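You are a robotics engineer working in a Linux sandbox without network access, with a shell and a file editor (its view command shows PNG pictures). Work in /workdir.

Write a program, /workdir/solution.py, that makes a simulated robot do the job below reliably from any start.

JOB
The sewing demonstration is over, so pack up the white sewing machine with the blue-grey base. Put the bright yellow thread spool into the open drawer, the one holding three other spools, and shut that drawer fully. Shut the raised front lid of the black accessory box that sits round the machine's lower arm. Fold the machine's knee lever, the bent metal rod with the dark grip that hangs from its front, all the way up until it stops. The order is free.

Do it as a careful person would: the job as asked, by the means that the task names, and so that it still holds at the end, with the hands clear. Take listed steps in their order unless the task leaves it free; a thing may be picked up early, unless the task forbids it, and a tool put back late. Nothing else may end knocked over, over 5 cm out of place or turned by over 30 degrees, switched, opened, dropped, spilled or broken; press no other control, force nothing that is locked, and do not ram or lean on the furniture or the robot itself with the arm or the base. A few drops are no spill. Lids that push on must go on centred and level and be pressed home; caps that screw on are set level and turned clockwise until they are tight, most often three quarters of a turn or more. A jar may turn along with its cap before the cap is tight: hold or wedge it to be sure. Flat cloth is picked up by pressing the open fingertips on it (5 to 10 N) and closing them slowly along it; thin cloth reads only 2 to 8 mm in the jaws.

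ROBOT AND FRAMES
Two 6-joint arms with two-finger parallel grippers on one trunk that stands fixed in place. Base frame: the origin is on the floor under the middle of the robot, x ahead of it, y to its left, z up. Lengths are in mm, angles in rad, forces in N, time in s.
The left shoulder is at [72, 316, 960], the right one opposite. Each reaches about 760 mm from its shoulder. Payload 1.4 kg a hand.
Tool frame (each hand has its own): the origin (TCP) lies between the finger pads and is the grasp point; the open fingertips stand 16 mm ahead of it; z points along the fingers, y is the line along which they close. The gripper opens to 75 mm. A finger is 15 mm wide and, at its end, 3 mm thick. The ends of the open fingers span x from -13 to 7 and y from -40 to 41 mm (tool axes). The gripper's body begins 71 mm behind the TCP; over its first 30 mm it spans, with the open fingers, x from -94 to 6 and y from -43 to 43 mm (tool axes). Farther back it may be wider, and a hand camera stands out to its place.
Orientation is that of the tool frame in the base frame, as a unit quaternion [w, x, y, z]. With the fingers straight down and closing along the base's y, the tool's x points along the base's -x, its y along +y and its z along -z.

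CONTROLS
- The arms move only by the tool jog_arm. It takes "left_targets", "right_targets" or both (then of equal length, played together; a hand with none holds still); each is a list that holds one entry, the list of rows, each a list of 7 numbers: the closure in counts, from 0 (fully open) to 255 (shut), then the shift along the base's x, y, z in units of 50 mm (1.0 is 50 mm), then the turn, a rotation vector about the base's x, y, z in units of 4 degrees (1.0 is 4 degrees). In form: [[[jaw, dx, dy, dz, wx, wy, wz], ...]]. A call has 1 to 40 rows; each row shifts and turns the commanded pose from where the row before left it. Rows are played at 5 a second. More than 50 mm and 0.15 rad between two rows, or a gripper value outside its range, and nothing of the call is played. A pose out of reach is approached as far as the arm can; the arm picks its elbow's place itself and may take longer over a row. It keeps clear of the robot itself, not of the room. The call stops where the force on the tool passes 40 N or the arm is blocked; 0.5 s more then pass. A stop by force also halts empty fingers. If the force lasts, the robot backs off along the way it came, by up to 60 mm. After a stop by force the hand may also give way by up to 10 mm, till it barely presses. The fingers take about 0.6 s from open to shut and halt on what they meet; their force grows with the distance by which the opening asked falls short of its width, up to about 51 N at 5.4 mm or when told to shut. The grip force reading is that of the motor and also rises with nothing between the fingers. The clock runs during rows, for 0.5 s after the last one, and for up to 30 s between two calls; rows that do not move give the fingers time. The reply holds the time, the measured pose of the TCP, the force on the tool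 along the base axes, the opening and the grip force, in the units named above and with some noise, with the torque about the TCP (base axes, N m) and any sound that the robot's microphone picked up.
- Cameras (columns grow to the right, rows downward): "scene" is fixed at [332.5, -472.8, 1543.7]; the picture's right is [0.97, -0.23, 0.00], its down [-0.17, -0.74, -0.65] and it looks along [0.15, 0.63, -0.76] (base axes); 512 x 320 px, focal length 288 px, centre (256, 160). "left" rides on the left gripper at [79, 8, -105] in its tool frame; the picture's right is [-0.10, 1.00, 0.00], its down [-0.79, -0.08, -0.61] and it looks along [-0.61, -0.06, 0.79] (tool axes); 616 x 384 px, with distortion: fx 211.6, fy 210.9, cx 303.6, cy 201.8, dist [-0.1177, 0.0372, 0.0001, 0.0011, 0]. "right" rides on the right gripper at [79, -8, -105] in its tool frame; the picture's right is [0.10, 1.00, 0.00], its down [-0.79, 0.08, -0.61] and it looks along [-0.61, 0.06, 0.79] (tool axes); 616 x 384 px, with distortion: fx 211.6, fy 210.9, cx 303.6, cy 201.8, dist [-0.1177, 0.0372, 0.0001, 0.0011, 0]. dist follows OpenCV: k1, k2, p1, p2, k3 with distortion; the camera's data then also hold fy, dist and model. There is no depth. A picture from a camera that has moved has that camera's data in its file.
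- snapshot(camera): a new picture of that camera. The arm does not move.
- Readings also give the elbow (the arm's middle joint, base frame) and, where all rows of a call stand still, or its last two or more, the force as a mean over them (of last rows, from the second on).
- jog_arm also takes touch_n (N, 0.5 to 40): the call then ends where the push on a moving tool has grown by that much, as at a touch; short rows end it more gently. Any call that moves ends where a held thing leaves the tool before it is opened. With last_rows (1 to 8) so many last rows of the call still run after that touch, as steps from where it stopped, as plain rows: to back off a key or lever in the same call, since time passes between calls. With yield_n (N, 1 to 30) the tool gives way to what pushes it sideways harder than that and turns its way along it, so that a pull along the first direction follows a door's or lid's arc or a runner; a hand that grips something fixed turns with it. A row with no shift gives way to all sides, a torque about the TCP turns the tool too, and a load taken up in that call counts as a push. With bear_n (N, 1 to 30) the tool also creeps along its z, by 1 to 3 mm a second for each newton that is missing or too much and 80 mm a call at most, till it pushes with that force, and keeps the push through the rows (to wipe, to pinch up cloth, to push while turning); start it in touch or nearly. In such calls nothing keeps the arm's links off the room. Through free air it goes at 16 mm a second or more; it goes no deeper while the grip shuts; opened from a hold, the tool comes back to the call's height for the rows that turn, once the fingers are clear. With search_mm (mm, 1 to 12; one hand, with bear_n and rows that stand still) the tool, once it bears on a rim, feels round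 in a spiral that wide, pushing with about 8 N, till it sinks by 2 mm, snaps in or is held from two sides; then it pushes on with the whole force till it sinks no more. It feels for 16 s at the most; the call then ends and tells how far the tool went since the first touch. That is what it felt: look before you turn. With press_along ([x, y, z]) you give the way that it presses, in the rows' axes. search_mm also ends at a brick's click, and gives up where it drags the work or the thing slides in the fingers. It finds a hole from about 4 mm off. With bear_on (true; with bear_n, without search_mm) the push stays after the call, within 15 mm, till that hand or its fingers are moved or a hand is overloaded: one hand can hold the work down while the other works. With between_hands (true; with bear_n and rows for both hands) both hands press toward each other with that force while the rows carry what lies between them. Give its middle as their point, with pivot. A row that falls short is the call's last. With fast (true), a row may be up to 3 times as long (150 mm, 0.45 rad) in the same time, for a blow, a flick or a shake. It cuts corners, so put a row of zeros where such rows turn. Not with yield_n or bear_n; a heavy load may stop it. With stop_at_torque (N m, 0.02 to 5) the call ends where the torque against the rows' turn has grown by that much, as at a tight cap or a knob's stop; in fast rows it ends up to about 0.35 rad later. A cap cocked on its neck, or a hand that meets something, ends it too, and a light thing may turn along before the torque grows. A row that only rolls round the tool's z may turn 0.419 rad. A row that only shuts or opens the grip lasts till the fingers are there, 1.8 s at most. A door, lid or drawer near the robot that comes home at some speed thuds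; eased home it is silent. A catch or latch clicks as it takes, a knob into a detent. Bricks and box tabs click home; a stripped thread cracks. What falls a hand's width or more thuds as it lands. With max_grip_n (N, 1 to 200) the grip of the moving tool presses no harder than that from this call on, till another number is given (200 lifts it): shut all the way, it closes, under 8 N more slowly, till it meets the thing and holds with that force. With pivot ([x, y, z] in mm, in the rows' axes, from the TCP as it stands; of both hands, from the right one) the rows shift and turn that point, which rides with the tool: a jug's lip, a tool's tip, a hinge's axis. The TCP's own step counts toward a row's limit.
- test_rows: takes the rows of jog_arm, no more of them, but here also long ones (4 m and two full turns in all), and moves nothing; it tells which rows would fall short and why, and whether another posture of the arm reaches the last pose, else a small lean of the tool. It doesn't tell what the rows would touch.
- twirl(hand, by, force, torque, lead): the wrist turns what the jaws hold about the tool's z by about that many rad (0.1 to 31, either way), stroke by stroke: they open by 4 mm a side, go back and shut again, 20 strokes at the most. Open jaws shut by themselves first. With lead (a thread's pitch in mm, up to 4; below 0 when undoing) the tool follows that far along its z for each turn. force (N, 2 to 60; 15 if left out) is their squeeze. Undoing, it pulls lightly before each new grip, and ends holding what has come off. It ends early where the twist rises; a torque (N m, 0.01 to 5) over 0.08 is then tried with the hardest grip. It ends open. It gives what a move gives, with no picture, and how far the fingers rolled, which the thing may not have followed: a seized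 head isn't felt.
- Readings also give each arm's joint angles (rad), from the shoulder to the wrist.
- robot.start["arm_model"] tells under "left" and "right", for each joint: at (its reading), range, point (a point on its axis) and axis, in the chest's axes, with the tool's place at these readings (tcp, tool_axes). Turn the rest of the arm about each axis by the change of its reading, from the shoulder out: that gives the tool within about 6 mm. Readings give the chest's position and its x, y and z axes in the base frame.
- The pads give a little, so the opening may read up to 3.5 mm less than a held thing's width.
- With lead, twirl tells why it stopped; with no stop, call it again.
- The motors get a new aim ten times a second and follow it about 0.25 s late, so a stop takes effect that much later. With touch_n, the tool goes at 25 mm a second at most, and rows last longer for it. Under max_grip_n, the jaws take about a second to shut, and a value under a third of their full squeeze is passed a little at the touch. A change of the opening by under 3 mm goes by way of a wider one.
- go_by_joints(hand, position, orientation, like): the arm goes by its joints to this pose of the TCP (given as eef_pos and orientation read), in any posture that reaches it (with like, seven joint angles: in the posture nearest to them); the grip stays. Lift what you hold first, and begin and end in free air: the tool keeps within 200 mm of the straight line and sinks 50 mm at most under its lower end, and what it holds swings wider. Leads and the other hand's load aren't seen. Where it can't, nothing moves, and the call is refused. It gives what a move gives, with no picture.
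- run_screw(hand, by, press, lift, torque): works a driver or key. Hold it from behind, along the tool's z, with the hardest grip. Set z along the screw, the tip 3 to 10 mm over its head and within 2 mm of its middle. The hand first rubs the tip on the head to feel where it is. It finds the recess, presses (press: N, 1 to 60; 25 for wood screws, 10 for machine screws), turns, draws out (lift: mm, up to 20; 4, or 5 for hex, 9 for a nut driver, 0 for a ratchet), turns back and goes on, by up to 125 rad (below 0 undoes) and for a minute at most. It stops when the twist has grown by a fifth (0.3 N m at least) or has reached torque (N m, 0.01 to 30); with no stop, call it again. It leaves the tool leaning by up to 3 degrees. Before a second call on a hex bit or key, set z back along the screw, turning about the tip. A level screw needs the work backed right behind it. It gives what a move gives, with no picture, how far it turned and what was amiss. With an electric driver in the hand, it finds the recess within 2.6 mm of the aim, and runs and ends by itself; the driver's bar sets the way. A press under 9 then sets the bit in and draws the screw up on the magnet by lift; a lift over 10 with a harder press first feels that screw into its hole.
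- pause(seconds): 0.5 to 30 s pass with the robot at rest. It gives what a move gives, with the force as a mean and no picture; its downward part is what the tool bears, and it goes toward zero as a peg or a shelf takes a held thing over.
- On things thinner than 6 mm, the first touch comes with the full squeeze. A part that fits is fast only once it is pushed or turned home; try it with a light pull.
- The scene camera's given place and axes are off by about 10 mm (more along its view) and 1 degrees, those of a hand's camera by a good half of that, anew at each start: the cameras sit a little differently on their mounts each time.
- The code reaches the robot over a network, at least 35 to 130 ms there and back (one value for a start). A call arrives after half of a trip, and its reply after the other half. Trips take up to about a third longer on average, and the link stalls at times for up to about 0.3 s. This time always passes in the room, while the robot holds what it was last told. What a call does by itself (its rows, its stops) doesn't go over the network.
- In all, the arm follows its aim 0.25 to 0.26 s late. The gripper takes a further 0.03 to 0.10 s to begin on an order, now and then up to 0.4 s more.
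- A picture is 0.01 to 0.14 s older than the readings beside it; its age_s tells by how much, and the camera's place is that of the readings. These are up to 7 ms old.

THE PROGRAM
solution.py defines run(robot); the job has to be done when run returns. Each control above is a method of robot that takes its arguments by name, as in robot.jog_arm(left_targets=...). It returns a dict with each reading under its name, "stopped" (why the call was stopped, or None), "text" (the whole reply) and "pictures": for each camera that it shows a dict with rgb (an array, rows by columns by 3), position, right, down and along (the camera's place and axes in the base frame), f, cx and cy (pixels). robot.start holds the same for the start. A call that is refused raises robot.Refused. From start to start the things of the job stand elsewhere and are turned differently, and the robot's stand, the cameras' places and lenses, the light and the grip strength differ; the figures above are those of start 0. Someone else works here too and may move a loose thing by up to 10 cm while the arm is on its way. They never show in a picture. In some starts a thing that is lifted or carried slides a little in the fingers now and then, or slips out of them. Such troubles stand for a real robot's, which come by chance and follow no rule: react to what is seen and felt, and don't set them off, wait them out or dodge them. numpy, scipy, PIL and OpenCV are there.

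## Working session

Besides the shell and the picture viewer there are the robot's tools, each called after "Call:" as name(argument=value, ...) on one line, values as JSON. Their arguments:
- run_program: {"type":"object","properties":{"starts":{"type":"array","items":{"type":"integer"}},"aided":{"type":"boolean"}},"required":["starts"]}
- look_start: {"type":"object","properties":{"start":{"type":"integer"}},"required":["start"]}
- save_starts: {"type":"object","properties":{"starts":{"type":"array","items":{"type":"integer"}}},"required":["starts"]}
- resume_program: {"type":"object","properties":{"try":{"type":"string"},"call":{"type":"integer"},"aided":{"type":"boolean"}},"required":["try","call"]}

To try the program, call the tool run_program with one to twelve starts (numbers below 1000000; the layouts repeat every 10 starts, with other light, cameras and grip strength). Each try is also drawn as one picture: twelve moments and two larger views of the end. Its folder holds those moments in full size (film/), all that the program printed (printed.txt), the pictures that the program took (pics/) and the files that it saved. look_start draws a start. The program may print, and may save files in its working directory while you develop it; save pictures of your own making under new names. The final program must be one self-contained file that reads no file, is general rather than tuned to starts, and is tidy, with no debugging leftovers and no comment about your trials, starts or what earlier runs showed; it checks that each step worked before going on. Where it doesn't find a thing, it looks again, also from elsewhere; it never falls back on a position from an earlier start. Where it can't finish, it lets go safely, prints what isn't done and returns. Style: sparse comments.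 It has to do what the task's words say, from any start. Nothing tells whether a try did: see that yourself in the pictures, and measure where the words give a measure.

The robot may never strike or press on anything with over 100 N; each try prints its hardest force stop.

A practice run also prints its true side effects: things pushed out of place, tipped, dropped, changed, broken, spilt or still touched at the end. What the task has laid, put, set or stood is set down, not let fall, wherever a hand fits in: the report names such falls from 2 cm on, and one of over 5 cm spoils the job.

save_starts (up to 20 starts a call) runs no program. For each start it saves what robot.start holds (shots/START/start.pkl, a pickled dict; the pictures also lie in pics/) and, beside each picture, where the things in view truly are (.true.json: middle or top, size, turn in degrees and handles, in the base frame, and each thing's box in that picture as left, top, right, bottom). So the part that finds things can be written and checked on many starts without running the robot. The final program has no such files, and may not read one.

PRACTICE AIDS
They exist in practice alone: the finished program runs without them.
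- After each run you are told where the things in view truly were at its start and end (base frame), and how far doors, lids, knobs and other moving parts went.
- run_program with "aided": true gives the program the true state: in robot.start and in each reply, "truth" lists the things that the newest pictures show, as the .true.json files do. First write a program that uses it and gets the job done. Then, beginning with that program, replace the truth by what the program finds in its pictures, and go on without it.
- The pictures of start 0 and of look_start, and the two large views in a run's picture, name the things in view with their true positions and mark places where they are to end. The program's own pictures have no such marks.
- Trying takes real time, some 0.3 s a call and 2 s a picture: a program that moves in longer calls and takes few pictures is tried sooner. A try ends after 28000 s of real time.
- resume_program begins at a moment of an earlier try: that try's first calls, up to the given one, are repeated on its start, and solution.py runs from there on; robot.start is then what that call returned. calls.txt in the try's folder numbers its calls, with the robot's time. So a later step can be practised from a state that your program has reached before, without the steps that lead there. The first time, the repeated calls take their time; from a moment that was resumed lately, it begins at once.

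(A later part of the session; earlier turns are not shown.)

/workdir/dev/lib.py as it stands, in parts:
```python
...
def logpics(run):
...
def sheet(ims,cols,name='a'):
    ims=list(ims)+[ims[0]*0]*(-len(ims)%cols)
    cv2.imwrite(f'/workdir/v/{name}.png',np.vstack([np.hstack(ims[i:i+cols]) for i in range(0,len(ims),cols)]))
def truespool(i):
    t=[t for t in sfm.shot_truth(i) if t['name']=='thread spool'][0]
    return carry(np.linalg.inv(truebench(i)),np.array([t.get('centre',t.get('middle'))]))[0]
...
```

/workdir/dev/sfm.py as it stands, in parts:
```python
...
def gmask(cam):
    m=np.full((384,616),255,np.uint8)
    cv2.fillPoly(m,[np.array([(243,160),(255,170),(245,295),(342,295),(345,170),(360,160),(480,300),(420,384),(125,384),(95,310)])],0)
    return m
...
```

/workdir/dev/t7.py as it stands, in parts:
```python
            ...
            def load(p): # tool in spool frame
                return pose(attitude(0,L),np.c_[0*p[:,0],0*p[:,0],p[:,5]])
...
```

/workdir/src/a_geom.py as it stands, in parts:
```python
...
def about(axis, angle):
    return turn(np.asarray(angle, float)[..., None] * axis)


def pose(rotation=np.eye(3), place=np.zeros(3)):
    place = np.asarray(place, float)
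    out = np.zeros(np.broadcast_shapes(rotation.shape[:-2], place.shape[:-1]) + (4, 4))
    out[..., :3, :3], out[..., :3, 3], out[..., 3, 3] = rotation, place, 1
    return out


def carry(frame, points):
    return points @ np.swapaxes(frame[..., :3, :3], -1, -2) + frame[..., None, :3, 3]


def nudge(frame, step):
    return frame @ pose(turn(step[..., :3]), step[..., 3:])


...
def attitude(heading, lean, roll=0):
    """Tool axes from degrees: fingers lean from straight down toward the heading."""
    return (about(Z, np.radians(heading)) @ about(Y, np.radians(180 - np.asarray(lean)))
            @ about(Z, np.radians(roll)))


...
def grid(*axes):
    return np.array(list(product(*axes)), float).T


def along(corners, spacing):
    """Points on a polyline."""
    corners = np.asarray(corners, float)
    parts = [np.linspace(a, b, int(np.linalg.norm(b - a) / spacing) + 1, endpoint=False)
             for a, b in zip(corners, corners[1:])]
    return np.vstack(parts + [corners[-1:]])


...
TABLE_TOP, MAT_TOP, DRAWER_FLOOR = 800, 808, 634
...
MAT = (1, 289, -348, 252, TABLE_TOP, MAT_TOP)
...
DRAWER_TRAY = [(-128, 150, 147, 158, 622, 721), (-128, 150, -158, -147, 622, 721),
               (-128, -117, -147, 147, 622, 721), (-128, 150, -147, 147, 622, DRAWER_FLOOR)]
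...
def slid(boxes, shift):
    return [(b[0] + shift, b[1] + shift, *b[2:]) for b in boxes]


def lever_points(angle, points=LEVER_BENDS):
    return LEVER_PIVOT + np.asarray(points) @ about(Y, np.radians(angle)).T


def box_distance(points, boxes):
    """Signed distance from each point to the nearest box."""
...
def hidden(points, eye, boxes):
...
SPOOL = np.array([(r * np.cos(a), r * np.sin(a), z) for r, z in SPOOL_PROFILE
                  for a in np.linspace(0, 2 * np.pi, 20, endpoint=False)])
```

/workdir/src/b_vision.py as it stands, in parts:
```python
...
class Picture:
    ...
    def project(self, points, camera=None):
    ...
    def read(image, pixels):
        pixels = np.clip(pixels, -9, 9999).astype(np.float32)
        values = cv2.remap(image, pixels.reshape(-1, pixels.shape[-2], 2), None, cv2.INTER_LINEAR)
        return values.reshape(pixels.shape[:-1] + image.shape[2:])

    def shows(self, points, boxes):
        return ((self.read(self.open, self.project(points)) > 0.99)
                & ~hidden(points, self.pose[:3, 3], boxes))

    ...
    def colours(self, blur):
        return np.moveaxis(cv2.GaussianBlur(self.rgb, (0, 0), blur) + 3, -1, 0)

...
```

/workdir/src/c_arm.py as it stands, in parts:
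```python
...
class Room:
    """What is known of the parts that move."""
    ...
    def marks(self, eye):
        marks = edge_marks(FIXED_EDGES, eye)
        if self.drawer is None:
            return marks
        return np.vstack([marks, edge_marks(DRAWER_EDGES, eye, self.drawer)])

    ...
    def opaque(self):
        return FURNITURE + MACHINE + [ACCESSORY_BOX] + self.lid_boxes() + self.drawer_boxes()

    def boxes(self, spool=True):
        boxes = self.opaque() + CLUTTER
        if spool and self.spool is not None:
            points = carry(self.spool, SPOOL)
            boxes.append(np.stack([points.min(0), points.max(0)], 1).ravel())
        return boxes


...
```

```bash
cd /workdir && cat >> src/b_vision.py <<'E'


def yellow_patches(picture):
    """The outline of each bright yellow patch, as pixels."""
    red, green, blue = picture.colours(0.7)
    purity = cv2.resize(np.where((red > 0.95 * green) & (red < 1.5 * green) & (green > 35),
                                 blue / green, 0.6), None, fx=3, fy=3)
    outlines, _ = cv2.findContours(np.uint8(purity < 0.3), cv2.RETR_EXTERNAL, cv2.CHAIN_APPROX_NONE)
    patches = []
    for outline in sorted(outlines, key=cv2.contourArea, reverse=True)[:12]:
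        inside = cv2.drawContours(np.zeros(purity.shape, np.uint8), [outline], 0, 1, -1) > 0
        if inside.sum() > 200 and np.percentile(purity[inside], 30) < 0.19:
            patches.append((outline[:, 0] - 1) / 3)
    return patches


def fit_spool(picture, patch, pose_of, spreads):
    """The spool pose whose outline matches the patch, and the misfit as a share of its size."""
    ways = about(Z, np.radians(np.arange(0, 360, 10)))[:, :2, 0].T
    extent = (patch @ ways).max(0)
    size = np.ptp(patch @ ways, axis=0).mean()

    def excess(z):
        outline = picture.project(carry(pose_of(z * spreads), SPOOL))
        return ((outline @ ways).max(0) - extent) / size

    def residuals(z):
        miss = excess(z) / 0.02
        return np.r_[np.where(miss > 0, np.arcsinh(miss), miss), z]

    best = least_squares(residuals, np.zeros(len(spreads)), max_nfev=25).x
    return pose_of(best * spreads), abs(excess(best)).mean()


def resting_spool(picture, room):
    """The pose of the spool, standing or lying on something, if the picture shows it."""
    postures = [(np.eye(3), 0), (about(X, np.pi), 0.02)]
    postures += [(attitude(yaw, 86.5), 0.02) for yaw in range(0, 360, 60)]
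    found = []
    for patch, (x0, x1, y0, y1, _, top) in product(yellow_patches(picture), room.surfaces()):
        places = grid(np.arange(x0, x1, 8), np.arange(y0, y1, 8), [top + 21]).T
        offsets = np.linalg.norm(picture.project(places) - patch.mean(0), axis=1)
        distances = np.linalg.norm(places - picture.pose[:3, 3], axis=1)
        size = np.ptp(patch, axis=0).mean()
        mismatch = offsets / size + 0.5 * abs(np.log(size * distances / (45 * picture.focal[0])))
        if mismatch.min() > 0.6:
            continue
        for axes, doubt in postures:
            place = np.r_[places[mismatch.argmin(), :2], top - (SPOOL @ axes[2]).min()]
            spool, misfit = fit_spool(picture, patch, lambda z: pose(about(Z, z[2]) @ axes, place + z * [1, 1, 0]),
                                      np.array([60, 60, 1]))
            x, y = spool[:2, 3]
            rim = carry(spool, SPOOL)
            if (x0 - 3 < x < x1 + 3 and y0 - 3 < y < y1 + 3 and box_distance(rim, room.opaque()).min() > -12
                    and not hidden(rim, picture.pose[:3, 3], room.opaque()).all()
                    and box_distance(np.array([[x, y, top + 4]]), room.opaque())[0] > -3):
                found.append((misfit + doubt + 0.5 * doubt * 30 / size, spool))
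    misfit, spool = min(found, key=lambda entry: entry[0], default=(1, None))
    picture.misfit = misfit
    return spool if misfit < 0.12 else None
E
python3 - <<'E'
s=open('/workdir/src/c_arm.py').read()
s=s.replace('''    def boxes(self, spool=True):''','''    def surfaces(self):
        """What the spool may rest on."""
        return [MAT, (-19, 400, -500, 400, 775, TABLE_TOP), (-560, -19, -600, -305, 776, TABLE_TOP),
                slid(DRAWER_TRAY, self.drawer or 0)[-1]]

    def boxes(self, spool=True):''')
open('/workdir/src/c_arm.py','w').write(s)
E
cat > dev/t9.py <<'E'
exec(open('/workdir/dev/lib.py').read())
for r,i in(('runs/006_start0',0),('runs/006_start5',5)):
    c=truespool(i)
    for k,p in enumerate(logpics(r)):
        t=time.time(); s=resting_spool(p,Room()); t=time.time()-t; m=p.misfit; eye=p.pose[:3,3]
        p.pose=p.d['before']; s2=resting_spool(p,Room())
        print(k,p.name,round(p.share,2),eye,round(m,3),None if s is None else (s[:3,3]-c,round(s[2,2],1)),None if s2 is None else s2[:3,3]-c,round(t,2))
E
python3 dev/t9.py | sed 's/array//g;s/np.float64//g'
```

```text
0 scene 0.81 [-615.3 -339.8 1548.3] 0.069 (([3.3, 1.3, 0. ]), (1.0)) [ 4.5 -9.1  0. ] 0.13
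1 scene 0.81 [-615.2 -340.1 1548. ] 0.069 (([3.3, 1.3, 0. ]), (1.0)) [ -1.6 -10.5   0. ] 0.12
2 scene 0.8 [-615.2 -338.4 1549.4] 0.069 (([3.3, 1.2, 0. ]), (1.0)) [24.5  0.1  0. ] 0.11
3 left 0.95 [-317.7  154.1 1046.8] 0.056 (([-3.5, -1.2,  0. ]), (1.0)) [24.5  8.6  0. ] 0.1
4 left 0.95 [-212.6   59.  1055.3] 1 None None 0.01
5 left 0.95 [-342.7   23.1  953.7] 0.036 (([1.1, 0.1, 0. ]), (1.0)) [ 1.9 -0.9  0. ] 0.11
6 left 0.91 [-184.2   79.4 1009.6] 0.005 (([-0.2, -0. ,  0. ]), (1.0)) [-2.8 -0.5  0. ] 0.09
7 left 0.94 [-119.   257.3  870.4] 0.009 (([ 0.8, -2.5,  0. ]), (1.0)) [ 4.7 -4.7  0. ] 0.1
8 left 0.86 [-26.  118.  926.7] 1 None None 0.0
9 left 0.89 [-243.6  210.7  746.8] 1 None None 0.01
10 right 0.79 [-299.2 -173.3 1024.9] 0.064 (([4.3, 4.5, 0. ]), (1.0)) [ 1.2  8.6 -9. ] 0.1
11 right 0.81 [-228.3  -53.7 1035.7] 0.059 (([ 4.7,  3.1, -9. ]), (-0.1)) [10.3  4.7 -9. ] 0.1
12 right 0.87 [-325.2  -48.8  921.3] 0.028 (([4. , 1.6, 0. ]), (1.0)) [5.3 0.1 0. ] 0.12
13 right 0.86 [-248.2 -116.   952.7] 1 None None 0.0
14 right 0.66 [-156.7   32.6  847.9] 0.015 (([ 7.1, -1.8,  0. ]), (1.0)) [16.9  3.7  0. ] 0.13
15 right 0.73 [-135.7   14.5  892.5] 1 None None 0.01
16 right 0.85 [-341.7  -60.2  657.4] 1 None None 0.0
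0 scene 0.63 [-268.4 -363.9 1648.3] 0.058 (([1.9, 3.1, 0. ]), (1.0)) [  2.8 -12.    0. ] 0.17
1 scene 0.64 [-268.3 -363.  1648.6] 0.059 (([1.9, 3.1, 0. ]), (1.0)) [  1.2 -12.    0. ] 0.17
2 scene 0.64 [-268.5 -364.8 1648.1] 0.058 (([1.9, 3. , 0. ]), (1.0)) [ -7.7 -18.7   0. ] 0.17
3 left 0.94 [-351.8  208.9  999.9] 0.067 (([-0.3,  0.7,  0. ]), (1.0)) [14.7 -0.5  0. ] 0.11
4 left 0.95 [-289.   202.2  966.4] 1 None None 0.01
5 left 0.9 [-368.    58.5  919.3] 1 None None 0.01
6 left 0.84 [-310.3  199.8  909.3] 0.037 (([10.4,  0.1,  0. ]), (1.0)) [ 9.1 -2.2  0. ] 0.12
7 left 0.64 [-150.7  247.5  837.9] 0.01 (([ 9.3, -1.8,  0. ]), (1.0)) [-0.6 -2.6  0. ] 0.14
8 left 0.83 [-129.8  199.4  874.9] 1 None None 0.01
9 left 0.95 [-308.1  191.2  650.4] 0.409 None None 0.12
10 right 0.77 [-277.4 -172.6 1026.2] 0.05 (([12. , 19.1, -8. ]), (1.0)) [-0.9  0.9  0. ] 0.1
11 right 0.81 [-203.5  -49.9 1048. ] 0.037 (([0.7, 3. , 0. ]), (1.0)) [2.4 3.6 0. ] 0.1
12 right 0.85 [-311.9  -47.1  921. ] 0.01 (([27.4, 23.2, -8. ]), (1.0)) [38.5 26.7 -8. ] 0.12
13 right 0.82 [-194.2 -168.6  946. ] 0.108 (([17.9, 17.5, -9. ]), (-0.1)) [16.  14.2 -9. ] 0.12
14 right 0.68 [-146.7   17.9  848.6] 0.018 (([6.3, 7.7, 0. ]), (1.0)) [11.5 11.5  0. ] 0.14
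15 right 0.68 [-138.3    8.3  901. ] 1 None None 0.01
16 right 0.78 [-317.1  -71.   604.1] 1 None None 0.0
```

```bash
cd /workdir && cat >> dev/lib.py <<'E'
def full(p,pts=None,s=1.3,gamma=.75):
    im=cv2.warpAffine(255*(p.rgb/255)**gamma,np.array([[s,0,0],[0,s,0.]]),(int(616*s),int(384*s)),flags=cv2.INTER_CUBIC).clip(0,255).astype(np.uint8)[...,::-1].copy()
    room=Room(); vars(room).update(p.d['room']) if hasattr(p,'d') else 0
    m=room.marks(p.pose[:3,3]); m=m[p.shows(m[:,0],room.opaque())][:,0]
    for P,col in((m,(255,0,255)),(pts,(0,0,255))):
        if P is not None and len(P):
            for u in p.project(P)*s: cv2.circle(im,tuple(int(round(x)) for x in np.clip(u,-99,9999)),1,col,-1)
    return im
E
cat > dev/t6.py <<'E'
exec(open('/workdir/dev/lib.py').read())
P=logpics('runs/006_start0');Q=logpics('runs/006_start5')
lid=along([(65,-60,858),(58,-60,893),(58,100,893),(65,100,858)],8)
sheet([full(p,np.vstack([lid,along(lever_points(0),15)]),2.2) for p in (P[14],Q[7])],1)
E
python3 dev/t6.py
```

```text
(no output)
```

View /workdir/v/a.png

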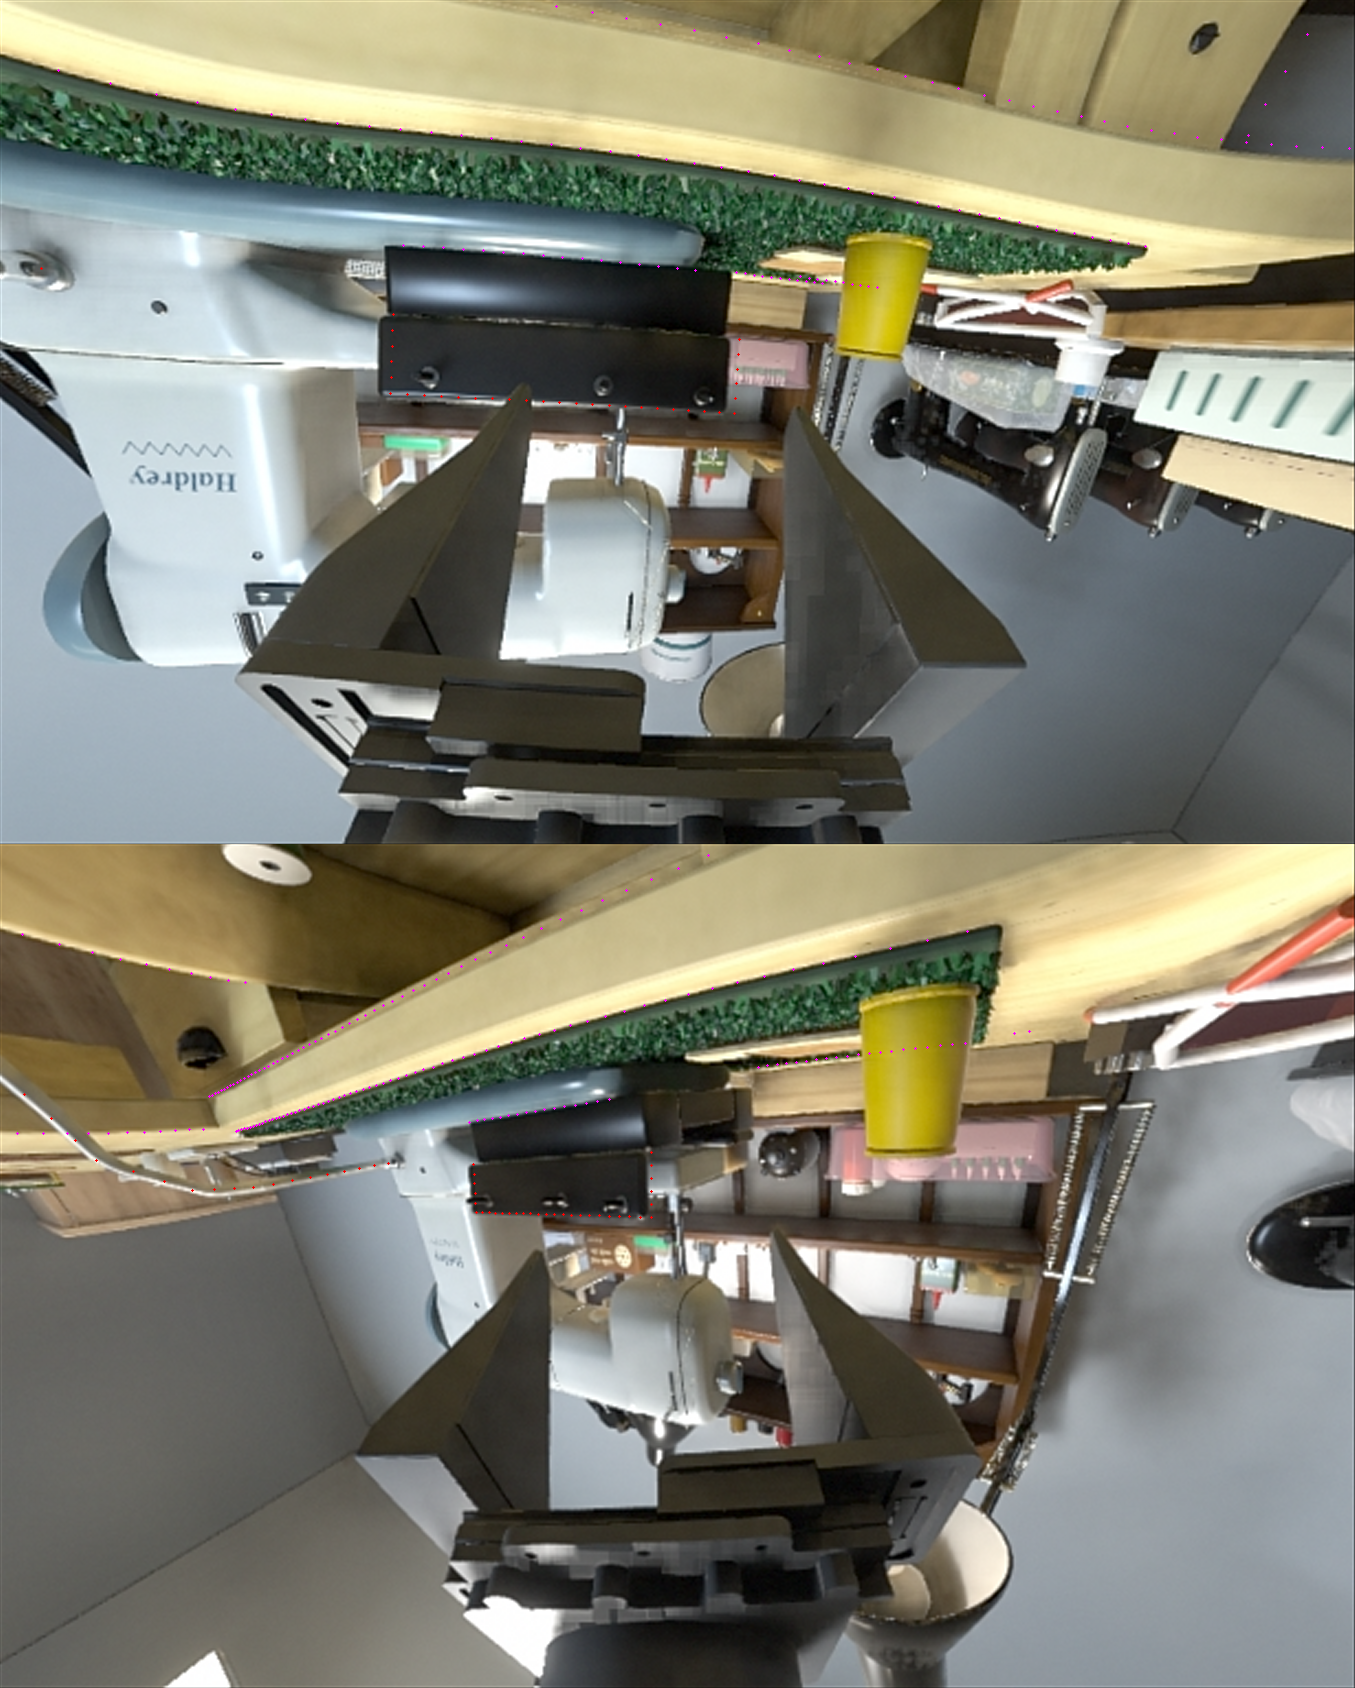

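```bash
cd /workdir && cat > dev/gt.py <<'E'
import os
if not os.path.exists('/workdir/dev/map_small.pkl'):
    V,MX,MD,MdX=pickle.load(open('/workdir/dev/map.pkl','rb')); pickle.dump((MD,MdX),open('/workdir/dev/map_small.pkl','wb'))
MD,MdX=pickle.load(open('/workdir/dev/map_small.pkl','rb'))
_sift=cv2.SIFT_create(3000,contrastThreshold=0.015,enable_precise_upscale=True)
from scipy.spatial import cKDTree
def gtpose(p):
    k,d=_sift.detectAndCompute(cv2.cvtColor(p.rgb.astype(np.uint8),cv2.COLOR_RGB2GRAY),sfm.gmask(p.name))
    uv=np.array([a.pt for a in k]); d=np.sqrt(d/d.sum(1,keepdims=True)).astype(np.float32)
    muv=p.project(MdX); tree=cKDTree(muv); A=[];B=[]
    for i,nb in enumerate(tree.query_ball_point(uv,12)):
        if not nb: continue
        s=MD[nb]@d[i]
        if s.max()>0.93: A.append(uv[i]); B.append(MdX[nb[s.argmax()]])
    A=np.array(A);B=np.array(B); x=np.zeros(6)
    if len(A)<12: return None,0,0
    for fs in(3,1,.5):
        r=least_squares(lambda x:(p.project(B,nudge(p.pose,x))-A).ravel(),x,loss='cauchy',f_scale=fs,x_scale=[.01]*3+[3]*3); x=r.x
    n=(np.linalg.norm(r.fun.reshape(-1,2),axis=1)<1).sum()
    return nudge(p.pose,x),n,.5*np.sqrt(np.trace(np.linalg.inv(r.jac.T@r.jac)[3:,3:]))
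E
cat > dev/t10.py <<'E'
exec(open('/workdir/dev/lib.py').read()); exec(open('/workdir/dev/gt.py').read())
print(MD.shape,MdX.shape)
out=[]
for r in sys.argv[1:]:
    for k,p in enumerate(logpics(r)):
        if p.name=='scene': continue
        g,n,sd=gtpose(p)
        if g is None: continue
        M=np.linalg.inv(p.d['mount'])
        print(k,p.name,round(p.share,2),n,round(sd,1),'tcp',(g@M)[:3,3].round(),'before',((p.d['before']-g)@M)[:3,3],'after',((p.pose-g)@M)[:3,3])
E
python3 dev/t10.py runs/006_start0 runs/006_start5
```

```text
(10220, 128) (10220,)Traceback (most recent call last):
  File "/workdir/dev/t10.py", line 7, in <module>
    g,n,sd=gtpose(p)
           ~~~~~~^^^
  File "<string>", line 10, in gtpose
  File "<string>", line 288, in project
ValueError: operands could not be broadcast together with shapes (10220,) (3,) 
```

```bash
cd /workdir && rm dev/map_small.pkl && sed -i "s/pickle.dump((MD,MdX)/pickle.dump((MD,np.asarray(MX)[MdX])/" dev/gt.py && python3 dev/t10.py runs/006_start0 runs/006_start5
```

```text
(10220, 128) (10220, 3)
3 left 0.95 74 1.1 tcp [-218.   92.  996.] before [16.2  7.3 -4.9] after [-1.7 -1.6 -0.2]
4 left 0.95 35 1.6 tcp [-149.  -16.  974.] before [-1.4 -1.2  1. ] after [-1.2 -2.2  1.9]
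5 left 0.95 44 0.8 tcp [-223.   41.  908.] before [-1.3 -3.6  1.1] after [-1.7 -2.9  0.7]
6 left 0.91 31 0.8 tcp [-99.  39. 923.] before [-2.1 -1.8 -0.9] after [-1.  -1.4  0.3]
7 left 0.94 8 1.8 tcp [-36. 170. 905.] before [-0.4 -3.5  0.4] after [-0.1 -3.6 -1. ]
8 left 0.86 7 1.5 tcp [-69.  37. 838.] before [-4.2 -0.1 -0.7] after [-1.7  1.7 -0.4]
10 right 0.79 42 1.2 tcp [-206. -110.  975.] before [ 0.5  8.5 -5.1] after [-1.6 -0.2  0.5]
11 right 0.81 37 1.9 tcp [-157.   14.  962.] before [-1.6  0.9  3. ] after [-2.3  0.8  0.9]
12 right 0.87 23 1.1 tcp [-207.  -57.  881.] before [-1.3  0.3  1.6] after [-2.5 -0.3  1.7]
13 right 0.86 33 1.0 tcp [-148.  -73.  892.] before [-2.9  0.3  1.7] after [-1.8 -1.8  2.3]
14 right 0.66 7 2.1 tcp [-41.  56. 881.] before [ 1.  -5.5  4.5] after [ 0.2 -5.6  1.4]
15 right 0.73 6 2.7 tcp [-74. -59. 817.] before [-3.9 -4.  -0.4] after [-2.1 -2.7  1.5]
3 left 0.94 59 1.3 tcp [-241.  128.  963.] before [ 7.4  2.8 -7.7] after [-2.3 -0.4 -0.8]
4 left 0.95 39 1.6 tcp [-218.   91.  922.] before [-2.3 -2.3 -1.1] after [-0.5 -2.2 -0.8]
5 left 0.9 28 1.1 tcp [-229.   59.  884.] before [-0.4  1.3  0.7] after [-2.3  0.1  0.7]
6 left 0.84 29 1.1 tcp [-200.  120.  870.] before [-1.6 -1.2 -0.8] after [-1.  -0.  -0.8]
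7 left 0.64 7 1.6 tcp [-40. 173. 885.] before [-3.4 -3.8 -0.2] after [-3.1 -2.4  1.8]
8 left 0.83 5 1.9 tcp [-103.   70.  832.] before [-2.5 -3.7  2.9] after [-1.6 -3.   0.3]
10 right 0.77 69 0.9 tcp [-191. -105.  980.] before [-7.9  2.2 -8.7] after [-1.1  0.3 -0.4]
11 right 0.81 38 1.6 tcp [-144.   19.  971.] before [-1.1 -0.3  2. ] after [-0.3 -1.3  1.3]
12 right 0.85 24 1.0 tcp [-195.  -49.  886.] before [-2.3 -2.3  2.4] after [-3.6 -1.4  1.6]
13 right 0.82 15 1.3 tcp [-118.  -92.  890.] before [-2.4 -4.1  0.6] after [-1.7 -3.4  1.3]
14 right 0.68 4 2.2 tcp [-35.  46. 883.] before [-2.1  1.1  2.1] after [-2.7  1.6  0.5]
15 right 0.68 4 1.3 tcp [-82. -62. 831.] before [ 2.8  3.4 -7.5] after [ 3.4  3.  -6.3]
```

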